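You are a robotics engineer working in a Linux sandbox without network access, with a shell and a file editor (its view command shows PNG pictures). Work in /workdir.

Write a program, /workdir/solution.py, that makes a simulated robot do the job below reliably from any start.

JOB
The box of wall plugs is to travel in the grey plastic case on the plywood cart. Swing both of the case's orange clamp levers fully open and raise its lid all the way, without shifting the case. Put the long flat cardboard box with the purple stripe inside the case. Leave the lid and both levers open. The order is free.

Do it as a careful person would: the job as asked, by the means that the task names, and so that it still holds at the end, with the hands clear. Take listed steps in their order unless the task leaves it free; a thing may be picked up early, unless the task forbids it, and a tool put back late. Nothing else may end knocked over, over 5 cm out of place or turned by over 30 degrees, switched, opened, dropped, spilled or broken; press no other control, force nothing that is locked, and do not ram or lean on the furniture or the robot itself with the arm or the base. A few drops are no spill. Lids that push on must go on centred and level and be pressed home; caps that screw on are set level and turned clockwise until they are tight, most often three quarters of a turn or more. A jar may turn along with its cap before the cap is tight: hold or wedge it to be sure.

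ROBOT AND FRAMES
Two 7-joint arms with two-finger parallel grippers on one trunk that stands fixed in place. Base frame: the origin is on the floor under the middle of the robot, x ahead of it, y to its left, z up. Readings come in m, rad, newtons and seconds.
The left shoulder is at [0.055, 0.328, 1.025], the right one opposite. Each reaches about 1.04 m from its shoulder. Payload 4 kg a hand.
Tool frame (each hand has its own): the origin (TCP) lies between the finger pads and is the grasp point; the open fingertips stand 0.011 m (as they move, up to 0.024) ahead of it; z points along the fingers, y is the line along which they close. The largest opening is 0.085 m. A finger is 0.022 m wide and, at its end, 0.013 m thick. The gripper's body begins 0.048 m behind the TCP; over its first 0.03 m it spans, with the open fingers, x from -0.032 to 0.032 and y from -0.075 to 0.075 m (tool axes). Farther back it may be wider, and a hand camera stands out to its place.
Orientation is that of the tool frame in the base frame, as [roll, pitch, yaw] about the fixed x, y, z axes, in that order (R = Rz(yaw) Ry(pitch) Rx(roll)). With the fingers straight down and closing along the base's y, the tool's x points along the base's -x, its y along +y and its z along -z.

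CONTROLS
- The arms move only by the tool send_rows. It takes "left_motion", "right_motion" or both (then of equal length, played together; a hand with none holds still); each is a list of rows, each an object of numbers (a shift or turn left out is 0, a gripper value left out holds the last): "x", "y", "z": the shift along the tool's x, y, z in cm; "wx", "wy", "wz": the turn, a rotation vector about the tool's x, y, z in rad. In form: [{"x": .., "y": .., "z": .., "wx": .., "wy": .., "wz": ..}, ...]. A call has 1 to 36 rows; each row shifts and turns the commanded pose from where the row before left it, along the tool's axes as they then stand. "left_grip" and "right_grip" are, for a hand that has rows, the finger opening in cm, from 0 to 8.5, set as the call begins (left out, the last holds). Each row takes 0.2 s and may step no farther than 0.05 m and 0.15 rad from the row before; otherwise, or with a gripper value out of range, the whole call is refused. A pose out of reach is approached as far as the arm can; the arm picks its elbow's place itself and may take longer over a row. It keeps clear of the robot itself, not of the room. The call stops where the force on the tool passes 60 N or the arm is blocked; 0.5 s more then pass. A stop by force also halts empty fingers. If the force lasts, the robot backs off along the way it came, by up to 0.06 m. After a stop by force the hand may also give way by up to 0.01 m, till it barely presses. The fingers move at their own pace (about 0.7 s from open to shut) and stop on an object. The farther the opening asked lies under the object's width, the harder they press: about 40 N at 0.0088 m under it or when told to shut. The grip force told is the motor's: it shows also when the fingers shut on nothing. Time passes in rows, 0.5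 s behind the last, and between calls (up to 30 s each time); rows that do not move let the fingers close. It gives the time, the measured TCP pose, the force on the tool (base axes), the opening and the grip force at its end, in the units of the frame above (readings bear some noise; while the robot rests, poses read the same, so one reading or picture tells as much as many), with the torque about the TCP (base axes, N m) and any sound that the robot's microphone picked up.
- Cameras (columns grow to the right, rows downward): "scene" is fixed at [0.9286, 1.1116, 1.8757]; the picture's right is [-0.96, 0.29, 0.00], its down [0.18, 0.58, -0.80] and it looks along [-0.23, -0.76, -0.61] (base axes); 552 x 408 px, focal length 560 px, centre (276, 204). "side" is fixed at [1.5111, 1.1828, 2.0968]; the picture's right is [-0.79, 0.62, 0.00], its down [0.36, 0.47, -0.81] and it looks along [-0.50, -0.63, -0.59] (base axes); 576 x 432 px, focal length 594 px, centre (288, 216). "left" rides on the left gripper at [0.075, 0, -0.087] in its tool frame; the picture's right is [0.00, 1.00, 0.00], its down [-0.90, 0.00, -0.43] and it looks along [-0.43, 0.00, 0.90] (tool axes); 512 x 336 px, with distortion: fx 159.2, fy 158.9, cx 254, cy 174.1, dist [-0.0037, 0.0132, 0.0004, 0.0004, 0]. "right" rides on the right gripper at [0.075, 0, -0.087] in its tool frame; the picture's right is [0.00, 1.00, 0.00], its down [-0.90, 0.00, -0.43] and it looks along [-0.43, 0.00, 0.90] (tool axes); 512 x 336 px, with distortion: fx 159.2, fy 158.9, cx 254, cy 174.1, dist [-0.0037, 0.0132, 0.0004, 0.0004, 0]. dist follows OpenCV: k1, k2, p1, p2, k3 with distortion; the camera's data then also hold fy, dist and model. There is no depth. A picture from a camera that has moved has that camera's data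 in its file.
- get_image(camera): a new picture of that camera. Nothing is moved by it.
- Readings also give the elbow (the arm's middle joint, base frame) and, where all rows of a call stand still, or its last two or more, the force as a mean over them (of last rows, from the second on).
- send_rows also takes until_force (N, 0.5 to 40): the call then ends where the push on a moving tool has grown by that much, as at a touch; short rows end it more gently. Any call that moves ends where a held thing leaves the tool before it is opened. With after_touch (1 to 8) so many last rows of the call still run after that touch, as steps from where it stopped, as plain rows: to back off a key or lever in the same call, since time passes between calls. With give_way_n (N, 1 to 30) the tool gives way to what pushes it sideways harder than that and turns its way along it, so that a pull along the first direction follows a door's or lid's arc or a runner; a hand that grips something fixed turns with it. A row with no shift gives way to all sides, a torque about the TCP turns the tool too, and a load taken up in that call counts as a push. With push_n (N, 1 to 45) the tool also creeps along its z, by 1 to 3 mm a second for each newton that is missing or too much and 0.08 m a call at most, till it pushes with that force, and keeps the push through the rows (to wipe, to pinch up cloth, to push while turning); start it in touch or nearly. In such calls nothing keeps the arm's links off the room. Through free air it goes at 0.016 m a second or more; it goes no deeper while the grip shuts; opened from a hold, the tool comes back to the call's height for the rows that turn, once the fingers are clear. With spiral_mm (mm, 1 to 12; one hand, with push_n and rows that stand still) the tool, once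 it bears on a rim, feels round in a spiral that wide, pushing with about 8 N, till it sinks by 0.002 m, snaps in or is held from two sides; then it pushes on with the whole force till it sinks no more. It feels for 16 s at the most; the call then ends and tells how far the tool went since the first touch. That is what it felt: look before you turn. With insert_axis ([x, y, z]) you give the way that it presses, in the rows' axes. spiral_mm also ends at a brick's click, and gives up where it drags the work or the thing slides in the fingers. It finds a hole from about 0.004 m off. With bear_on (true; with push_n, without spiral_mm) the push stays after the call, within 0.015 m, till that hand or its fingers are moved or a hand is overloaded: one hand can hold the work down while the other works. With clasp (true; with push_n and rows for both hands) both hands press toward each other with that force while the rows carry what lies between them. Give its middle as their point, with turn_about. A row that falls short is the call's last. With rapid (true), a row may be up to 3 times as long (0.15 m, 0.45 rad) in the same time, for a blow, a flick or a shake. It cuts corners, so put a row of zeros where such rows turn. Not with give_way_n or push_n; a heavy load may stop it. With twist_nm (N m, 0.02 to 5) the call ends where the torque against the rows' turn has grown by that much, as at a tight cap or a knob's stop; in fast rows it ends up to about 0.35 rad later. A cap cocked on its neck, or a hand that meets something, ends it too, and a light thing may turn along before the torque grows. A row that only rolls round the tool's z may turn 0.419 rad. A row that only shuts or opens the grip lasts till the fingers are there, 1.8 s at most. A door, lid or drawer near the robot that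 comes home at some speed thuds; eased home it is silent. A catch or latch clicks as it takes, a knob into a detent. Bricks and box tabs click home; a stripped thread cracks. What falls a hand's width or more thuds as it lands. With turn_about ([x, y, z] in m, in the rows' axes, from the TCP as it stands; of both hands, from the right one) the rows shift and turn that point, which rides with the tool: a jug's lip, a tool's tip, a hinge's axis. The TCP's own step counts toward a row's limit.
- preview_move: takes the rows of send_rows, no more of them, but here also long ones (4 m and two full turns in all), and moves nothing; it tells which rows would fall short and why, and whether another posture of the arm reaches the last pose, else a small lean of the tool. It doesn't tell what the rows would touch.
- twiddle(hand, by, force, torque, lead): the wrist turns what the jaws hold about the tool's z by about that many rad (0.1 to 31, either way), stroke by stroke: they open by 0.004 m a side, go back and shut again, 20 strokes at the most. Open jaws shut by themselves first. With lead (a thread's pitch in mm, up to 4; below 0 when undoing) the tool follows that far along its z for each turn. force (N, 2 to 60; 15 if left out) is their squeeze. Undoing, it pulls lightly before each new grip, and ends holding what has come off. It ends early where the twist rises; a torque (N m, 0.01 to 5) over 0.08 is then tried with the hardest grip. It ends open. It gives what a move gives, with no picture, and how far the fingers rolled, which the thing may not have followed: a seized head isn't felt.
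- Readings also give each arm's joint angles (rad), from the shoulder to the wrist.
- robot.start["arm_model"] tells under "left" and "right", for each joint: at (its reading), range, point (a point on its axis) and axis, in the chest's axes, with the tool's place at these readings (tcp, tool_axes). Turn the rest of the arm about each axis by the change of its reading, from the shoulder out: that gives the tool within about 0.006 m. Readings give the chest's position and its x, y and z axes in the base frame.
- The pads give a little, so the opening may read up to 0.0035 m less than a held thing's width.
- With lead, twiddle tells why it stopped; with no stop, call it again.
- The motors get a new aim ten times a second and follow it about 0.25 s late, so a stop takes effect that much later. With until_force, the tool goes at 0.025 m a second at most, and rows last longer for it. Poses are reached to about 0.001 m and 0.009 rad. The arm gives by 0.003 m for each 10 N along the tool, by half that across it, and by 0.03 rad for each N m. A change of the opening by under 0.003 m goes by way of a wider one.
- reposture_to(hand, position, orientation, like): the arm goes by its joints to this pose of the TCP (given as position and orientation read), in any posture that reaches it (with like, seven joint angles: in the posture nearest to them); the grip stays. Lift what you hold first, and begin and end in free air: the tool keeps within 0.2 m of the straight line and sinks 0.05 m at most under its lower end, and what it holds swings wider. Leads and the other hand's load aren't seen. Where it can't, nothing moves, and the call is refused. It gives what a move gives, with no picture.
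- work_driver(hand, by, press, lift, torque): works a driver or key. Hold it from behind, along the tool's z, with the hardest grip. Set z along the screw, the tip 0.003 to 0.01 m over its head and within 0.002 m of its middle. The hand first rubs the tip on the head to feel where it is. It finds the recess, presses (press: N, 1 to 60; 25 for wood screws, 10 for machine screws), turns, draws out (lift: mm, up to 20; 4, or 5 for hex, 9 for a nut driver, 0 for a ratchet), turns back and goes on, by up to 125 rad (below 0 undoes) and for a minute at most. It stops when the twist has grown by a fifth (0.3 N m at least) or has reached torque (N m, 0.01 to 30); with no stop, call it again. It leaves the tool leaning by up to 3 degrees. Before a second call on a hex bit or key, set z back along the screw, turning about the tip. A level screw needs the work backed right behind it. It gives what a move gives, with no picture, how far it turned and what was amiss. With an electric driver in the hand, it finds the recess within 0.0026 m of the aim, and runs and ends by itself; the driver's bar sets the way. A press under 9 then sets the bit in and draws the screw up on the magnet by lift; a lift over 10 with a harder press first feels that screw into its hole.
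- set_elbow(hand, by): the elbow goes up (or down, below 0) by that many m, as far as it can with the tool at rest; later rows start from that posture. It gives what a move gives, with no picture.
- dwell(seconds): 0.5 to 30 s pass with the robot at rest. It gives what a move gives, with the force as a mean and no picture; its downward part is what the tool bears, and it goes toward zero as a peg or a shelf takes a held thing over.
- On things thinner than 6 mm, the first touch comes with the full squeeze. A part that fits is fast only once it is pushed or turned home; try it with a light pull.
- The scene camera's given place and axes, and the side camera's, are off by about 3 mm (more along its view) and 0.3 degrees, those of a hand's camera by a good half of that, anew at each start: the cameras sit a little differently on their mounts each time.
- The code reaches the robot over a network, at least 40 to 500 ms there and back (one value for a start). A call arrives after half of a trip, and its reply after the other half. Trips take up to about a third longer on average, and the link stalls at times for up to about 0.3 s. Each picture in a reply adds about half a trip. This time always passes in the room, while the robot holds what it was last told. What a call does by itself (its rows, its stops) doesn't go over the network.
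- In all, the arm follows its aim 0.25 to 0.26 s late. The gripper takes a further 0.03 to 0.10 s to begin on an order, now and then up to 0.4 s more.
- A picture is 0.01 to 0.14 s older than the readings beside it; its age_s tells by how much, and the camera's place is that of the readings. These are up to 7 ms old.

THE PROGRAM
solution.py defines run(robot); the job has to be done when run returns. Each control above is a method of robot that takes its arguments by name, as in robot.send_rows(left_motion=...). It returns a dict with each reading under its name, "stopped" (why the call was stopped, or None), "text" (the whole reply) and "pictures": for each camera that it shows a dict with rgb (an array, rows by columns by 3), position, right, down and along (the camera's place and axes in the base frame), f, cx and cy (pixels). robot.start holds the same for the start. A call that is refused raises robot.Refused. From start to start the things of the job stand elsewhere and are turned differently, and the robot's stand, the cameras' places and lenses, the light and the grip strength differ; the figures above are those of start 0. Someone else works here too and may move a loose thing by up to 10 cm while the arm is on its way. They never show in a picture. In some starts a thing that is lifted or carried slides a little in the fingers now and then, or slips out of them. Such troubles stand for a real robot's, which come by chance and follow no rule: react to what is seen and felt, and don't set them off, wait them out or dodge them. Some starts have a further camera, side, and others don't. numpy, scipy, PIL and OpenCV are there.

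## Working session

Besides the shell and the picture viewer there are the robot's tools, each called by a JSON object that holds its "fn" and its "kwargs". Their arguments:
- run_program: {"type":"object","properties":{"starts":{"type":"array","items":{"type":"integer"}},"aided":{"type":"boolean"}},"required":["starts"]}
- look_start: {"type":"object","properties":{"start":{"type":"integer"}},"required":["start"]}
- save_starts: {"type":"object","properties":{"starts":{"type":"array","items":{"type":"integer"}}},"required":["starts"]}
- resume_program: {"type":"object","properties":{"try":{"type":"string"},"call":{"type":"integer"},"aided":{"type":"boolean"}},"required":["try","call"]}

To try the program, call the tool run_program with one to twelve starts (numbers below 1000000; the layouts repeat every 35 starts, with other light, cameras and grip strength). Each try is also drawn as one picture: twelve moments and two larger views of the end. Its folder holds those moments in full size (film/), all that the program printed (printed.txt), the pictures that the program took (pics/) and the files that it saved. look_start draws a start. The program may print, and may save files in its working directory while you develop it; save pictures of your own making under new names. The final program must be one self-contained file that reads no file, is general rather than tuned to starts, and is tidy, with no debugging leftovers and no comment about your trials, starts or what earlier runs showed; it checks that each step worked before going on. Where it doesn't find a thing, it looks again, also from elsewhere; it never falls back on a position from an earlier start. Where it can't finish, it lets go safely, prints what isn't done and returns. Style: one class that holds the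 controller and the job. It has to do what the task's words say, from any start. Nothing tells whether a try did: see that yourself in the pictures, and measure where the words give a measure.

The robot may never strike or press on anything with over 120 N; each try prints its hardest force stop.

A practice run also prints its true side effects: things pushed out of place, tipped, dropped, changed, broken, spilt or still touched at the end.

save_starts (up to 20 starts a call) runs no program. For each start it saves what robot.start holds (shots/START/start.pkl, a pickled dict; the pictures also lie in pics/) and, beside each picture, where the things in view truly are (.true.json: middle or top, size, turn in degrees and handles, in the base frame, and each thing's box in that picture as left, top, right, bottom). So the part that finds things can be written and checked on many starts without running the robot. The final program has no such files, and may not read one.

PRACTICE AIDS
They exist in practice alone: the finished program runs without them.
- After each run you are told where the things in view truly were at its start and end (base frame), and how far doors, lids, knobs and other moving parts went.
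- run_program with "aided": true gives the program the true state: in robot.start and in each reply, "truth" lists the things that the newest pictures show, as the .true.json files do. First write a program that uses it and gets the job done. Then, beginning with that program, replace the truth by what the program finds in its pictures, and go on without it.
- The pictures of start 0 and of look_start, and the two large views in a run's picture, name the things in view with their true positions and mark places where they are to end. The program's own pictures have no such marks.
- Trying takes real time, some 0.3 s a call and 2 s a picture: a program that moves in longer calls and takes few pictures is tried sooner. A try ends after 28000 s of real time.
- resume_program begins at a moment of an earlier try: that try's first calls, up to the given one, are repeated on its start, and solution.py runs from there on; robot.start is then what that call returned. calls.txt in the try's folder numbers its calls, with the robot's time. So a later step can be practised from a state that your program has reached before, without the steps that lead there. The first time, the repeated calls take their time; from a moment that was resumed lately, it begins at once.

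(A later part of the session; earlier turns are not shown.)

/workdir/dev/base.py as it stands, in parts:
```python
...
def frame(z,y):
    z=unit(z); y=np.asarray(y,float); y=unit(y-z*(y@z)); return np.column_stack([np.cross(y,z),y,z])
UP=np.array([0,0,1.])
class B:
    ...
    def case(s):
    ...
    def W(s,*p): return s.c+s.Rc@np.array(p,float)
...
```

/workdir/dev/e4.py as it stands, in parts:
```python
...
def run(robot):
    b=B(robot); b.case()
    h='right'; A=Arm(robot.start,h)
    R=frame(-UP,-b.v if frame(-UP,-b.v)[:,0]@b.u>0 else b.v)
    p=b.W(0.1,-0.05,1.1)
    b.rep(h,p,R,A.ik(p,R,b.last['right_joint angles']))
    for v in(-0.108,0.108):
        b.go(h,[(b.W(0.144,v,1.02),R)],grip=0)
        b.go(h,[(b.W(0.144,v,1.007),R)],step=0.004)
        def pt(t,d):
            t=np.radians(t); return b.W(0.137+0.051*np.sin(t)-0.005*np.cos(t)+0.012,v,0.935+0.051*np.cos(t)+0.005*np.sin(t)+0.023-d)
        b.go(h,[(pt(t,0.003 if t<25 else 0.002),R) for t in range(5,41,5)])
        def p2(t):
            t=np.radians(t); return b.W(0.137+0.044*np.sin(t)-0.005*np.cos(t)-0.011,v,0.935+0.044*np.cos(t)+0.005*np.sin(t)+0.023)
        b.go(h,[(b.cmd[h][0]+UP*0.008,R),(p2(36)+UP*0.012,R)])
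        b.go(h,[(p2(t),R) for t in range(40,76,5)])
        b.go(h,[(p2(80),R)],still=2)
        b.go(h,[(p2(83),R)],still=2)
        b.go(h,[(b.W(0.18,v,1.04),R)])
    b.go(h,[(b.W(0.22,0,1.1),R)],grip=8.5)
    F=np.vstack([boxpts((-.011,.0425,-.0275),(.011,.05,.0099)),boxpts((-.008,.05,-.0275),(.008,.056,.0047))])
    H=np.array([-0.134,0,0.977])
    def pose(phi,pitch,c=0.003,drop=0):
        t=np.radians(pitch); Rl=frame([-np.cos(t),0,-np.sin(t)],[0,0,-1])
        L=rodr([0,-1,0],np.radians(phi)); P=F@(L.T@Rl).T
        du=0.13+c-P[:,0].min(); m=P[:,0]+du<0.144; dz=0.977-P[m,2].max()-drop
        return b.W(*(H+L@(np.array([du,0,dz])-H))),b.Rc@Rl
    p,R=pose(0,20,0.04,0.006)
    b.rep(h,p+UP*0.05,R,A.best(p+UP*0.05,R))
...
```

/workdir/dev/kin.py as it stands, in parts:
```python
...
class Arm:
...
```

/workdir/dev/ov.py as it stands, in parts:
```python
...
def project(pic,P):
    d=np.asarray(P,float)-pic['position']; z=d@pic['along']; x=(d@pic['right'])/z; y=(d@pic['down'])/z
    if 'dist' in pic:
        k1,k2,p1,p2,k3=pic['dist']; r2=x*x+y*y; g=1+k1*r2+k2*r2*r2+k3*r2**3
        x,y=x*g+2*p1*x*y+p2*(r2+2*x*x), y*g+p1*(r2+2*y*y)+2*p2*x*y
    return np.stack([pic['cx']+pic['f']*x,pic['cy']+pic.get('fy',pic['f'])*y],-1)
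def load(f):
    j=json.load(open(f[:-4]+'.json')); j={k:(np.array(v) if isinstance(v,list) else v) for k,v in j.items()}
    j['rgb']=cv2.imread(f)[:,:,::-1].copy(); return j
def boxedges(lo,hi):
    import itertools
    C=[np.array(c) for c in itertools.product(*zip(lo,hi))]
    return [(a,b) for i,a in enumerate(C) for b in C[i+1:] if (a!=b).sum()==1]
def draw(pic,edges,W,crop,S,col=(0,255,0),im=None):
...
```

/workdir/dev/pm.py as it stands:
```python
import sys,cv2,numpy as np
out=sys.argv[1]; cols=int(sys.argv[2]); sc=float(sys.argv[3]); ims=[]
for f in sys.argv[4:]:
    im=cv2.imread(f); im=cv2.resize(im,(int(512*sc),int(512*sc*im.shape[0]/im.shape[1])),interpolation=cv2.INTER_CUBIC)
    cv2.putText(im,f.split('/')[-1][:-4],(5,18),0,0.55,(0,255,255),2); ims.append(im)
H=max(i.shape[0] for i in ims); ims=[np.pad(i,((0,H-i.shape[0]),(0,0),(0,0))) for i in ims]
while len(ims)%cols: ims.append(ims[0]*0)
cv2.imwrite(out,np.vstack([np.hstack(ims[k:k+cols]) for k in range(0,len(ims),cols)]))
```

```bash
cd /workdir; cat $(ls -d runs/* | tail -1)/printed.txt | sed 's/err.*F/F/' | cut -c1-170
```

```text
rep right 14.7 [0.5933, -0.1453, 1.0999] [0.564, 0.675, 0.609, 0.782, -0.368, 1.765, -2.491] None
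go t 16.1 at [ 144.5 -108.  1020.7] F [ 0.6 -0.6  0.3] gap 0.0 ([0.0, 0.0, -0.0], [0.679, -0.283]) 
go t 17.5 at [ 144.2 -108.1 1010.9] F [ 2.5 -0.   6.9] gap 0.0 ([-0.0, 0.0, -0.0], [0.679, -0.283]) 
go t 19.7 at [ 179.3 -108.1 1000.3] F [ 3.3 -3.1  5.4] gap 0.0 ([41.0, 0.0, -0.0], [0.679, -0.283]) 
go t 20.7 at [ 148.6 -107.7 1008.5] F [ 0.4 -0.3  0. ] gap 0.0 ([40.6, 0.0, -0.0], [0.679, -0.283]) 
go t 22.9 at [ 167.4 -108.1  973.3] F [-0.4  0.7  0.4] gap 0.0 ([79.9, 0.0, -0.0], [0.679, -0.283]) ['heard: click']
go t 24.2 at [ 168.2 -107.8  971.2] F [-0.6  0.7  1.8] gap 0.0 ([80.0, 0.0, -0.0], [0.679, -0.283]) 
go t 25.5 at [ 168.4 -107.8  971.2] F [-1.8 -1.6  7.6] gap 0.0 ([80.0, 0.0, -0.0], [0.679, -0.283]) 
go t 26.5 at [ 182.4 -109.8 1038.9] F [ 0.7 -0.   0.4] gap 0.0 ([80.0, 0.0, -0.0], [0.679, -0.283]) 
go t 28.3 at [ 144.4  107.8 1018.7] F [-0.4 -0.8  0. ] gap 0.0 ([80.0, 0.0, -0.0], [0.679, -0.283]) 
go t 29.7 at [ 144.3  107.6 1010.8] F [-0.2 -0.2  5.8] gap 0.0 ([80.0, -0.0, -0.0], [0.679, -0.283]) 
go t 32.0 at [ 179.1  107.6 1000.6] F [ 2.8 -1.5  4.3] gap 0.0 ([80.0, 40.9, -0.0], [0.679, -0.283]) 
go t 33.0 at [ 148.3  106.8 1008.1] F [-0.2  0.4 -0.1] gap 0.0 ([80.0, 40.7, -0.0], [0.679, -0.283]) 
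go t 35.2 at [168.2 107.2 974.3] F [ 0.2  0.2 -0.6] gap 0.0 ([80.0, 79.9, -0.0], [0.679, -0.283]) ['heard: click']
go t 36.5 at [169.1 107.8 971.5] F [-0.3  0.7  3. ] gap 0.0 ([80.0, 80.0, -0.0], [0.679, -0.283]) 
go t 37.7 at [169.1 107.8 971.5] F [-0.3 -0.4  5.7] gap 0.0 ([80.0, 80.0, -0.0], [0.679, -0.283]) 
go t 38.7 at [ 180.2  107.3 1039.9] F [-0.  -0.7 -1.5] gap 0.0 ([80.0, 80.0, -0.0], [0.679, -0.283]) 
go t 40.2 at [ 220.7   -2.2 1099.3] F [-0.5 -0.9 -1.2] gap 0.0852 ([80.0, 80.0, -0.0], [0.679, -0.283]) 
Traceback (most recent call last):
  File "solution.py", line 135, in run
    p,R=pose(0,20,0.04,0.006)
        ~~~~^^^^^^^^^^^^^^^^^
  File "solution.py", line 133, in pose
    du=0.13+c-P[:,0].min(); m=P[:,0]+du<0.144; dz=0.977-P[m,2].max()-drop
                                                        ~~~~~~~~~~^^
ValueError: zero-size array to reduction operation maximum which has no identity
```

```bash
cd /workdir; python3 - <<'E'
s=open('/workdir/dev/e4.py').read()
a=s.index("    R=frame(-UP,-b.v"); b=s.index("    F=np.vstack")
s=s[:a]+s[b:]
s=s.replace("m=P[:,0]+du<0.144","m=P[:,0]+du-c+0.003<0.144")
s=s.replace("A=Arm(robot.start,h)","A=Arm(MODEL,h)").replace("    b=B(robot); b.case()","    b=B(robot); b.case(); print(list(robot.start))")
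open('/workdir/dev/e5.py','w').write("MODEL=pickle.load(open('/workdir/shots/3/start.pkl','rb'))\n"+s)
E
cat dev/base.py dev/kin.py dev/e5.py > solution.py
```

```text
(no output)
```

{"fn": "resume_program", "kwargs": {"try": "010_start3", "call": 18, "aided": true}}

```text
start 3: the program ran to its end; ended at 94 s after 29 calls; force stops 0; side effects: none; picture: runs/011_start3/film.png
truly, at the start (base frame, m): wiring case first catch middle [0.526, -0.13, 0.959], turned to 0.0 degrees (shut 0.0, open 80.0); wiring case second catch middle [0.679, -0.283, 0.959], turned to 0.0 degrees (shut 0.0, open 80.0); wiring case lid middle [0.699, -0.109, 0.978], turned to -0.0 degrees (shut 0.0, open 105.0); wall plug box middle [0.896, 0.372, 1.026], turned 175.0 degrees; cover cap bag middle [0.559, 0.345, 0.974]; hinge pack middle [0.546, 0.338, 0.921], turned -139.0 degrees; fittings carton middle [0.59, 0.286, 0.929], turned -139.0 degrees; lid middle [0.694, 0.281, 1.08], turned -135.0 degrees; shelf pin bag middle [0.578, 0.189, 0.901]; hand wipe tub middle [0.694, 0.281, 0.982], turned -135.0 degrees; spirit level middle [0.612, 0.619, 0.914], turned -132.0 degrees
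truly, at the end (base frame, m): wiring case first catch middle [0.509, -0.146, 0.939], turned to 80.0 degrees (shut 0.0, open 80.0); wiring case second catch middle [0.662, -0.299, 0.939], turned to 80.0 degrees (shut 0.0, open 80.0); wiring case lid middle [0.819, 0.01, 1.106], turned to 105.0 degrees (shut 0.0, open 105.0); wall plug box middle [0.896, 0.372, 1.026], turned 175.0 degrees; wiring case top [0.7, -0.109, 0.885], turned -45.0 degrees; cover cap bag middle [0.559, 0.345, 0.974]; hinge pack middle [0.546, 0.338, 0.921], turned -139.0 degrees; fittings carton middle [0.59, 0.286, 0.929], turned -139.0 degrees; lid middle [0.694, 0.281, 1.08], turned -135.0 degrees; shelf pin bag middle [0.578, 0.189, 0.901]; hand wipe tub middle [0.694, 0.281, 0.982], turned -135.0 degrees; wiring case middle [0.7, -0.109, 0.922], turned -45.0 degrees; wire connector middle [0.716, -0.105, 0.892], turned -53.0 degrees; wire connector middle [0.752, -0.138, 0.892], turned 168.0 degrees; wire connector middle [0.716, -0.141, 0.892], turned 88.0 degrees; wire connector middle [0.659, -0.124, 0.892], turned 62.0 degrees
truly, parts that move: wiring case first catch turns from 0 (shut) to 80 (open) degrees: 0 at the start, 0 to 80 on the way, 80 at the end; wiring case second catch turns from 0 (shut) to 80 (open) degrees: 0 at the start, 0 to 80 on the way, 80 at the end; wiring case lid turns from 0 (shut) to 105 (open) degrees: -0 at the start, -0 to 105 on the way, 105 at the end; sander switch slides from 0 (shut) to 14 (open) mm: 0 at the start, 0 to 0 on the way, 0 at the end
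0.283]) 
go t 63.6 at [  13.5   -0.4 1258.9] err [-0.4 -0.4  0.3] 0.002 F [ 0.8  0.4 -0.6] gap 0.085 ([80.0, 80.0, 60.1], [0.679, -0.283]) 
go t 65.2 at [  25.5   -0.9 1250.7] err [-0.4 -0.9  0.2] 0.003 F [ 1.3  0.4 -0.3] gap 0.085 ([80.0, 80.0, 57.0], [0.679, -0.283]) 
go t 67.0 at [ -30.1   -0.7 1281.6] err [-1.1 -0.7  1. ] 0.004 F [-0.4 -0.2 -0.5] gap 0.085 ([80.0, 80.0, 70.3], [0.679, -0.283]) 
go t 68.7 at [ -17.5    0.1 1275.3] err [-1.8  0.1  0.5] 0.003 F [0.6 0.1 0.1] gap 0.085 ([80.0, 80.0, 67.3], [0.679, -0.283]) 
go t 70.5 at [ -77.3    0.3 1294.4] err [-1.4  0.3 -0.3] 0.004 F [-0.  -1.  -0.4] gap 0.085 ([80.0, 80.0, 80.6], [0.679, -0.283]) 
go t 72.1 at [ -63.6   -0.2 1291.5] err [-1.8 -0.2  0.1] 0.003 F [-0.4  0.4  0.1] gap 0.085 ([80.0, 80.0, 80.6], [0.679, -0.283]) 
go t 73.7 at [-106.8    0.6 1299.4] err [-1.2  0.6  0.4] 0.005 F [ 0.1 -0.5 -0.6] gap 0.085 ([80.0, 80.0, 86.5], [0.679, -0.283]) 
go t 75.3 at [ -92.3   -0.4 1298.4] err [-1.3 -0.4  1.1] 0.005 F [-0.1  0.8 -0.6] gap 0.085 ([80.0, 80.0, 86.4], [0.679, -0.283]) 
go t 76.9 at [-129.     0.6 1301.5] err [-0.9  0.6  1.3] 0.002 F [-0.5 -0.8  2.3] gap 0.085 ([80.0, 80.0, 90.3], [0.679, -0.283]) 
go t 78.5 at [-114.     0.1 1300.4] err [-0.5  0.1  0.9] 0.003 F [-0.4  0.1  0.1] gap 0.085 ([80.0, 80.0, 88.1], [0.679, -0.283]) 
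go t 80.1 at [-152.4    0.8 1299.3] err [-1.7  0.8 -0.5] 0.004 F [ 0.3 -0.6 -0.1] gap 0.085 ([80.0, 80.0, 94.7], [0.679, -0.283]) 
go t 81.7 at [-137.3    0.1 1299.8] err [-1.3  0.1 -0.3] 0.004 F [-1.4 -0.6 -1. ] gap 0.085 ([80.0, 80.0, 94.7], [0.679, -0.283]) 
go t 83.2 at [-173.8   -0.6 1297.4] err [-0.7 -0.6 -0.5] 0.006 F [-0.3  0.  -0.2] gap 0.085 ([80.0, 80.0, 98.4], [0.679, -0.283]) 
go t 84.8 at [-159.2   -0.9 1299.6] err [-0.6 -0.9  0.4] 0.001 F [-0.1 -0.9  0.7] gap 0.085 ([80.0, 80.0, 98.4], [0.679, -0.283]) 
go t 86.4 at [-194.9   -0.1 1295.6] err [ 0.5 -0.1  1.2] 0.002 F [ 0.1 -0.1 -0.3] gap 0.085 ([80.0, 80.0, 102.1], [0.679, -0.283]) 
go t 88.0 at [-179.6   -0.1 1296.8] err [ 1.4 -0.1  0.1] 0.002 F [-0.3 -0.6  0. ] gap 0.085 ([80.0, 80.0, 102.1], [0.679, -0.283]) 
go t 89.5 at [-210.7   -0.6 1289.7] err [ 1.2 -0.6 -1. ] 0.001 F [ 0.3  0.4 -0.5] gap 0.085 ([80.0, 80.0, 105.0], [0.679, -0.283]) 
go t 91.1 at [-197.1   -1.3 1293.2] err [ 0.5 -1.3 -0.6] 0.001 F [-0.4 -0.1  1.2] gap 0.085 ([80.0, 80.0, 105.0], [0.679, -0.283]) 
go t 93.3 at [ -46.7   -0.6 1293.7] err [ 0.9 -0.6 -0.1] 0.001 F [ 0.2  0.2 -1.3] gap 0.085 ([80.0, 80.0, 105.0], [0.679, -0.283])
```

```bash
cd /workdir; cat $(ls -d runs/* | tail -1)/printed.txt | sed 's/err.*F/F/' | cut -c1-570
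```

```text
['stopped', 'text', 't', 'left_position', 'left_orientation', 'left_force', 'left_torque', 'left_finger_gap', 'left_grasp_force', 'left_joint angles', 'left_elbow', 'right_position', 'right_orientation', 'right_force', 'right_torque', 'right_finger_gap', 'right_grasp_force', 'right_joint angles', 'right_elbow', "right joints allow a turn about the tool's z of", 'chest position', 'chest axes', 'truth', 'pictures', 'arm_model']
rep right 50.2 [0.5828, -0.2262, 1.0601] [-0.229, 0.356, 0.108, 2.157, -1.749, 1.056, 0.897] None
go t 51.3 at [ 165.9   -0.4 1010.9] F [-0.8 -1.2  0.6] gap 0.085 ([80.0, 80.0, -0.0], [0.679, -0.283]) 
go t 52.7 at [ 127.6   -0.6 1010.6] F [0.6 1.  0.1] gap 0.085 ([80.0, 80.0, -0.0], [0.679, -0.283]) 
go t 55.9 at [ 101.1    0.4 1154.1] F [ 0.9  0.6 -1.3] gap 0.085 ([80.0, 80.0, 29.7], [0.679, -0.283]) 
go t 57.5 at [ 108.3    0.8 1142.2] F [ 0.1 -0.6 -1.9] gap 0.085 ([80.0, 80.0, 26.8], [0.679, -0.283]) 
go t 59.8 at [  64.     0.4 1212.4] F [ 0.4 -0.2 -1.3] gap 0.085 ([80.0, 80.0, 44.9], [0.679, -0.283]) 
go t 61.4 at [  74.3    0.1 1201.1] F [ 1.8 -0.7 -0.9] gap 0.085 ([80.0, 80.0, 41.7], [0.679, -0.283]) 
go t 63.6 at [  13.5   -0.4 1258.9] F [ 0.8  0.4 -0.6] gap 0.085 ([80.0, 80.0, 60.1], [0.679, -0.283]) 
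go t 65.2 at [  25.5   -0.9 1250.7] F [ 1.3  0.4 -0.3] gap 0.085 ([80.0, 80.0, 57.0], [0.679, -0.283]) 
go t 67.0 at [ -30.1   -0.7 1281.6] F [-0.4 -0.2 -0.5] gap 0.085 ([80.0, 80.0, 70.3], [0.679, -0.283]) 
go t 68.7 at [ -17.5    0.1 1275.3] F [0.6 0.1 0.1] gap 0.085 ([80.0, 80.0, 67.3], [0.679, -0.283]) 
go t 70.5 at [ -77.3    0.3 1294.4] F [-0.  -1.  -0.4] gap 0.085 ([80.0, 80.0, 80.6], [0.679, -0.283]) 
go t 72.1 at [ -63.6   -0.2 1291.5] F [-0.4  0.4  0.1] gap 0.085 ([80.0, 80.0, 80.6], [0.679, -0.283]) 
go t 73.7 at [-106.8    0.6 1299.4] F [ 0.1 -0.5 -0.6] gap 0.085 ([80.0, 80.0, 86.5], [0.679, -0.283]) 
go t 75.3 at [ -92.3   -0.4 1298.4] F [-0.1  0.8 -0.6] gap 0.085 ([80.0, 80.0, 86.4], [0.679, -0.283]) 
go t 76.9 at [-129.     0.6 1301.5] F [-0.5 -0.8  2.3] gap 0.085 ([80.0, 80.0, 90.3], [0.679, -0.283]) 
go t 78.5 at [-114.     0.1 1300.4] F [-0.4  0.1  0.1] gap 0.085 ([80.0, 80.0, 88.1], [0.679, -0.283]) 
go t 80.1 at [-152.4    0.8 1299.3] F [ 0.3 -0.6 -0.1] gap 0.085 ([80.0, 80.0, 94.7], [0.679, -0.283]) 
go t 81.7 at [-137.3    0.1 1299.8] F [-1.4 -0.6 -1. ] gap 0.085 ([80.0, 80.0, 94.7], [0.679, -0.283]) 
go t 83.2 at [-173.8   -0.6 1297.4] F [-0.3  0.  -0.2] gap 0.085 ([80.0, 80.0, 98.4], [0.679, -0.283]) 
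go t 84.8 at [-159.2   -0.9 1299.6] F [-0.1 -0.9  0.7] gap 0.085 ([80.0, 80.0, 98.4], [0.679, -0.283]) 
go t 86.4 at [-194.9   -0.1 1295.6] F [ 0.1 -0.1 -0.3] gap 0.085 ([80.0, 80.0, 102.1], [0.679, -0.283]) 
go t 88.0 at [-179.6   -0.1 1296.8] F [-0.3 -0.6  0. ] gap 0.085 ([80.0, 80.0, 102.1], [0.679, -0.283]) 
go t 89.5 at [-210.7   -0.6 1289.7] F [ 0.3  0.4 -0.5] gap 0.085 ([80.0, 80.0, 105.0], [0.679, -0.283]) 
go t 91.1 at [-197.1   -1.3 1293.2] F [-0.4 -0.1  1.2] gap 0.085 ([80.0, 80.0, 105.0], [0.679, -0.283]) 
go t 93.3 at [ -46.7   -0.6 1293.7] F [ 0.2  0.2 -1.3] gap 0.085 ([80.0, 80.0, 105.0], [0.679, -0.283]) 
```

```bash
cd /workdir; ls runs/011_start3/pics; python3 dev/pm.py view/a.png 2 1.7 $(ls runs/011_start3/pics/*.png | tail -3)
```

```text
059_scene.json
059_scene.png
060_side.json
060_side.png
061_right.json
061_right.png
```

View /workdir/view/a.png

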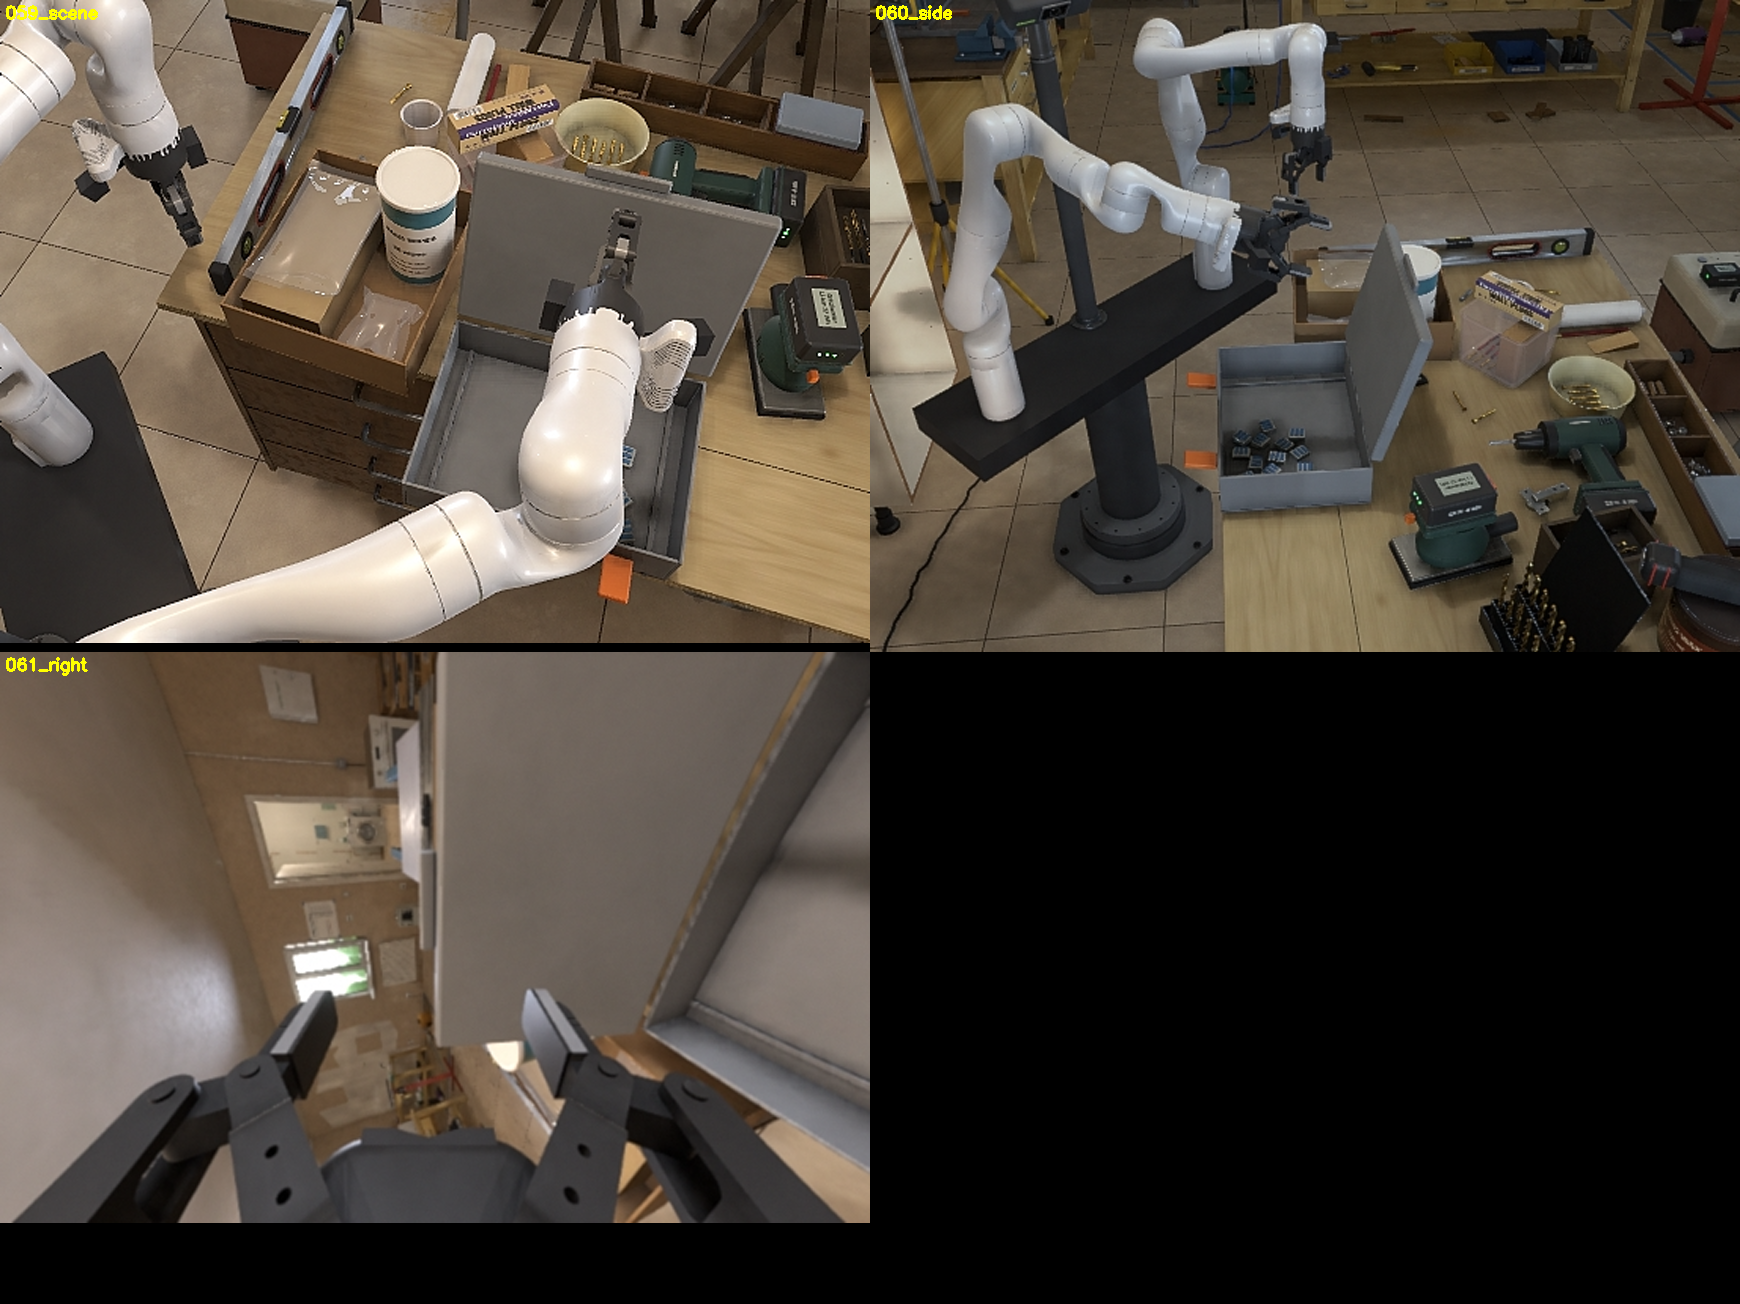

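```bash
cd /workdir; cat > dev/truth.py <<'E'
import pickle, json, glob, numpy as np
def start(i): return pickle.load(open(f'/workdir/shots/{i}/start.pkl','rb'))
def things(i):
    T={}
    for f in glob.glob(f'/workdir/shots/{i}/pics/*.true.json'):
        for t in json.load(open(f))['things']: T[t['name']]=t
    return T
def case_of(T):
    l=T['wiring case lid']; a=T['wiring case first catch']; b=T['wiring case second catch']
    v=np.array(b['pivot'])-a['pivot']; v/=np.linalg.norm(v); u=np.array([v[1],-v[0],0.])
    m=(np.array(b['pivot'])+a['pivot'])/2
    if u@(m-l['pivot'])<0: u=-u
    d=m-l['pivot']; yaw=(0.216**2*np.arctan2(u[1],u[0])+0.271**2*(np.arctan2(u[1],u[0])+np.arcsin(np.cross(u,d/np.linalg.norm(d[:2]))[2])))/(0.216**2+0.271**2)
    u=np.array([np.cos(yaw),np.sin(yaw),0])
    c=(2*(m-0.137*u)+np.array(l['pivot'])+0.134*u)/3
    return np.array([c[0],c[1],yaw])
def shift(i): return np.array(things(i)['wall plug box']['centre'])-[0.896,0.372,1.026]
E
cat > dev/t3.py <<'E'
exec(open('dev/ov.py').read()); exec(open('dev/truth.py').read())
# cart frame: a along -45 deg, b along +45 deg, origin at the sander switch
Rc=np.array([[1,1,0],[-1,1,0],[0,0,2**.5]])/2**.5
E=boxedges((0.0,-0.03,0.88),(0.1,0.14,0.905))+boxedges((0.005,-0.0,0.905),(0.09,0.085,1.0))+boxedges((0.005,0.0,1.0),(0.09,0.115,1.06))
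ims=[]
for i,cam in [(1,'scene'),(9,'scene'),(22,'scene'),(19,'scene'),(23,'scene'),(26,'scene'),(25,'scene'),(24,'scene')]:
    p=start(i)['pictures'][cam]; o=np.array([1.038,-0.212,0])+shift(i); W=lambda q:o+Rc@q
    q=project(p,W(np.array([0.04,0.04,0.97]))).astype(int); x=np.clip(q[0]-70,0,552-140); y=np.clip(q[1]-70,0,408-140)
    im=draw(p,E,W,(x,y,x+140,y+140),3); ims.append(im)
cv2.imwrite('view/a.png',np.vstack([np.hstack(ims[:4]),np.hstack(ims[4:])]))
E
python3 dev/t3.py
```

```text
(no output)
```

View /workdir/view/a.png

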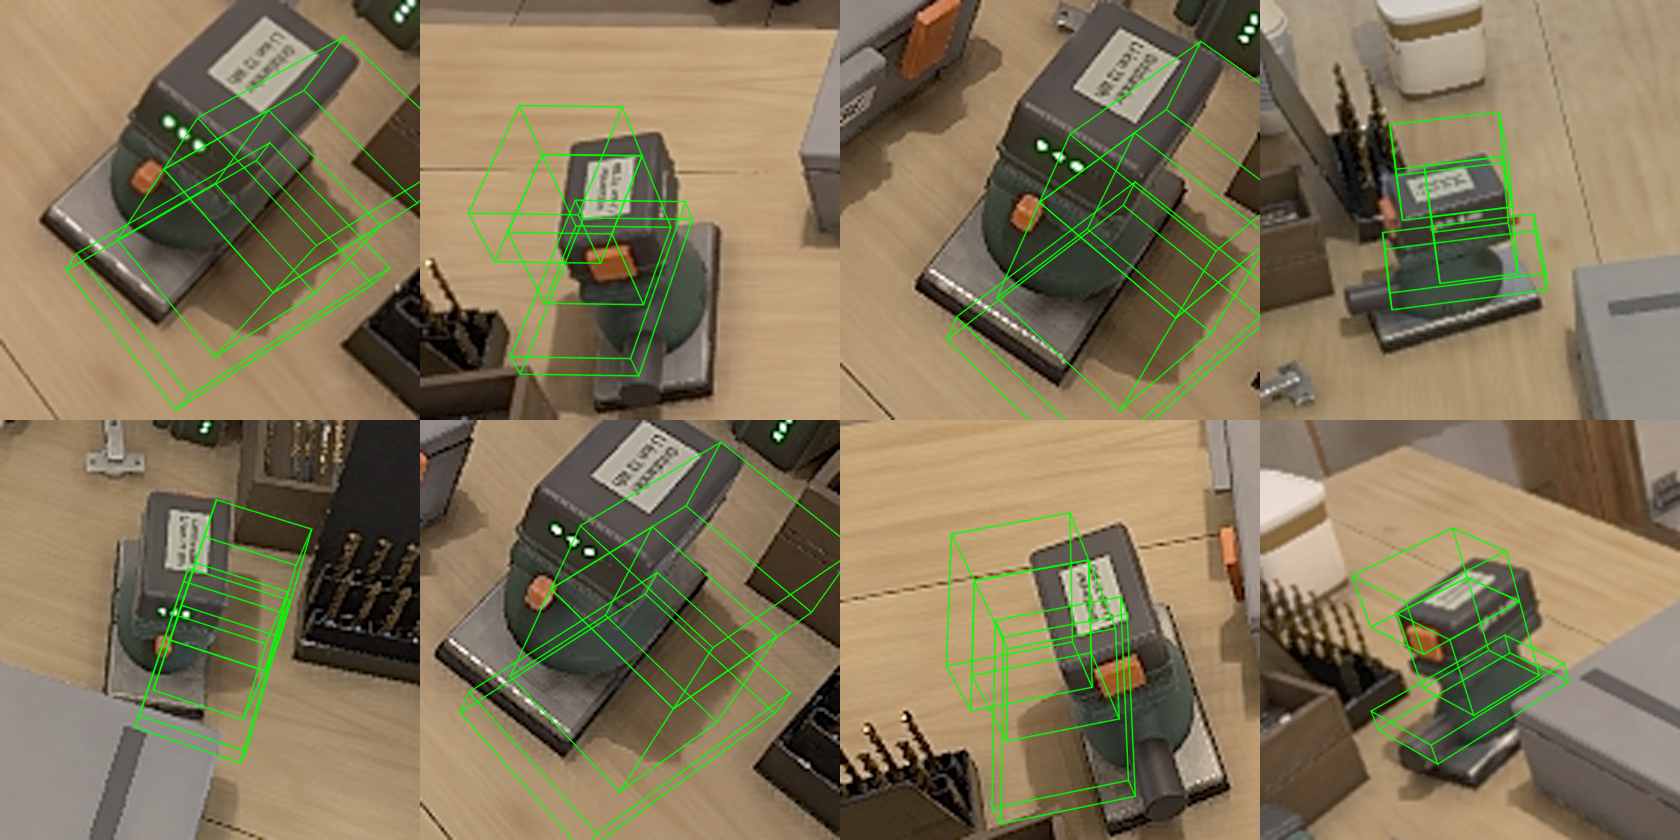

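```bash
cd /workdir; cat > dev/t3.py <<'E'
exec(open('dev/ov.py').read()); exec(open('dev/truth.py').read())
t=np.radians(-36); Rc=np.array([[np.cos(t),-np.sin(t),0],[np.sin(t),np.cos(t),0],[0,0,1]])
E=boxedges((-0.05,-0.04,0.88),(0.05,0.145,0.9))+boxedges((-0.045,0.005,0.9),(0.045,0.1,1.0))+boxedges((-0.038,0.003,1.0),(0.038,0.11,1.055))
ims=[]
for i,cam in [(1,'scene'),(9,'scene'),(22,'scene'),(19,'scene'),(23,'scene'),(26,'scene'),(25,'scene'),(24,'scene')]:
    p=start(i)['pictures'][cam]; o=np.array([1.038,-0.212,0])+shift(i); W=lambda q:o+Rc@q
    q=project(p,W(np.array([0.0,0.05,0.97]))).astype(int); x=np.clip(q[0]-70,0,552-140); y=np.clip(q[1]-70,0,408-140)
    im=draw(p,E,W,(x,y,x+140,y+140),3); ims.append(im)
cv2.imwrite('view/a.png',np.vstack([np.hstack(ims[:4]),np.hstack(ims[4:])]))
for i in range(35):
    x,y,a=case_of(things(i)); R=np.array([[np.cos(a),np.sin(a)],[-np.sin(a),np.cos(a)]])
    o=np.array([1.038,-0.212,0])+shift(i)
    f=lambda q:np.round(R@((o+Rc@q)[:2]-[x,y]),3)
    print(i,round(np.degrees(a)),f(np.array([-0.045,0.003,0])),f(np.array([-0.045,0.11,0])),'tub',np.round(R@((np.array([0.694,0.281,0])+shift(i))[:2]-[x,y]),3))
E
python3 dev/t3.py | sort -k2 -n
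```

```text
7 -144 [-0.195  0.23 ] [-0.297  0.197] tub [-0.22  -0.328]
14 -139 [-0.207  0.248] [-0.311  0.223] tub [-0.273 -0.306]
4 -138 [-0.168  0.229] [-0.272  0.207] tub [-0.248 -0.322]
21 -136 [-0.127  0.229] [-0.232  0.212] tub [-0.231 -0.318]
31 -136 [-0.181  0.086] [-0.287  0.067] tub [-0.279 -0.463]
15 -135 [-0.163  0.23 ] [-0.269  0.214] tub [-0.273 -0.316]
19 -135 [-0.176  0.223] [-0.281  0.207] tub [-0.286 -0.323]
29 -135 [-0.193  0.19 ] [-0.298  0.173] tub [-0.3   -0.357]
3 -135 [-0.163  0.267] [-0.269  0.25 ] tub [-0.272 -0.28 ]
23 -134 [-0.19   0.064] [-0.296  0.05 ] tub [-0.31 -0.48]
18 -133 [-0.173  0.151] [-0.279  0.139] tub [-0.305 -0.39 ]
1 -125 [-0.118  0.274] [-0.225  0.276] tub [-0.323 -0.245]
13 -51 [0.196 0.145] [0.168 0.248] tub [-0.36   0.196]
26 -50 [0.203 0.114] [0.178 0.218] tub [-0.351  0.178]
28 -49 [0.182 0.124] [0.159 0.229] tub [-0.37   0.198]
17 -47 [0.213 0.134] [0.193 0.239] tub [-0.337  0.225]
12 -45 [0.224 0.11 ] [0.208 0.216] tub [-0.322  0.22 ]
25 -44 [0.191 0.103] [0.176 0.209] tub [-0.354  0.22 ]
22 -43 [0.221 0.02 ] [0.208 0.126] tub [-0.322  0.149]
2 -41 [0.219 0.132] [0.209 0.239] tub [-0.32   0.277]
8 -41 [0.21  0.122] [0.2   0.229] tub [-0.329  0.265]
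32 38 [ 0.202 -0.151] [ 0.304 -0.121] tub [0.243 0.405]
27 41 [ 0.192 -0.124] [ 0.297 -0.101] tub [0.268 0.429]
5 43 [ 0.19  -0.203] [ 0.295 -0.182] tub [0.276 0.348]
9 44 [ 0.15  -0.259] [ 0.255 -0.24 ] tub [0.246 0.29 ]
30 47 [ 0.187 -0.241] [ 0.294 -0.228] tub [0.312 0.302]
16 49 [ 0.167 -0.248] [ 0.274 -0.238] tub [0.31  0.291]
33 128 [-0.191 -0.11 ] [-0.162 -0.213] tub [ 0.365 -0.155]
24 134 [-0.204 -0.057] [-0.186 -0.162] tub [ 0.344 -0.159]
10 135 [-0.176 -0.124] [-0.159 -0.229] tub [ 0.371 -0.231]
0 136 [-0.224 -0.066] [-0.209 -0.172] tub [ 0.321 -0.184]
11 138 [-0.209 -0.046] [-0.198 -0.153] tub [ 0.331 -0.185]
20 139 [-0.22  -0.144] [-0.21 -0.25] tub [ 0.319 -0.287]
34 142 [-0.207 -0.071] [-0.203 -0.178] tub [ 0.324 -0.242]
6 142 [-0.204 -0.046] [-0.2   -0.153] tub [ 0.327 -0.216]
```

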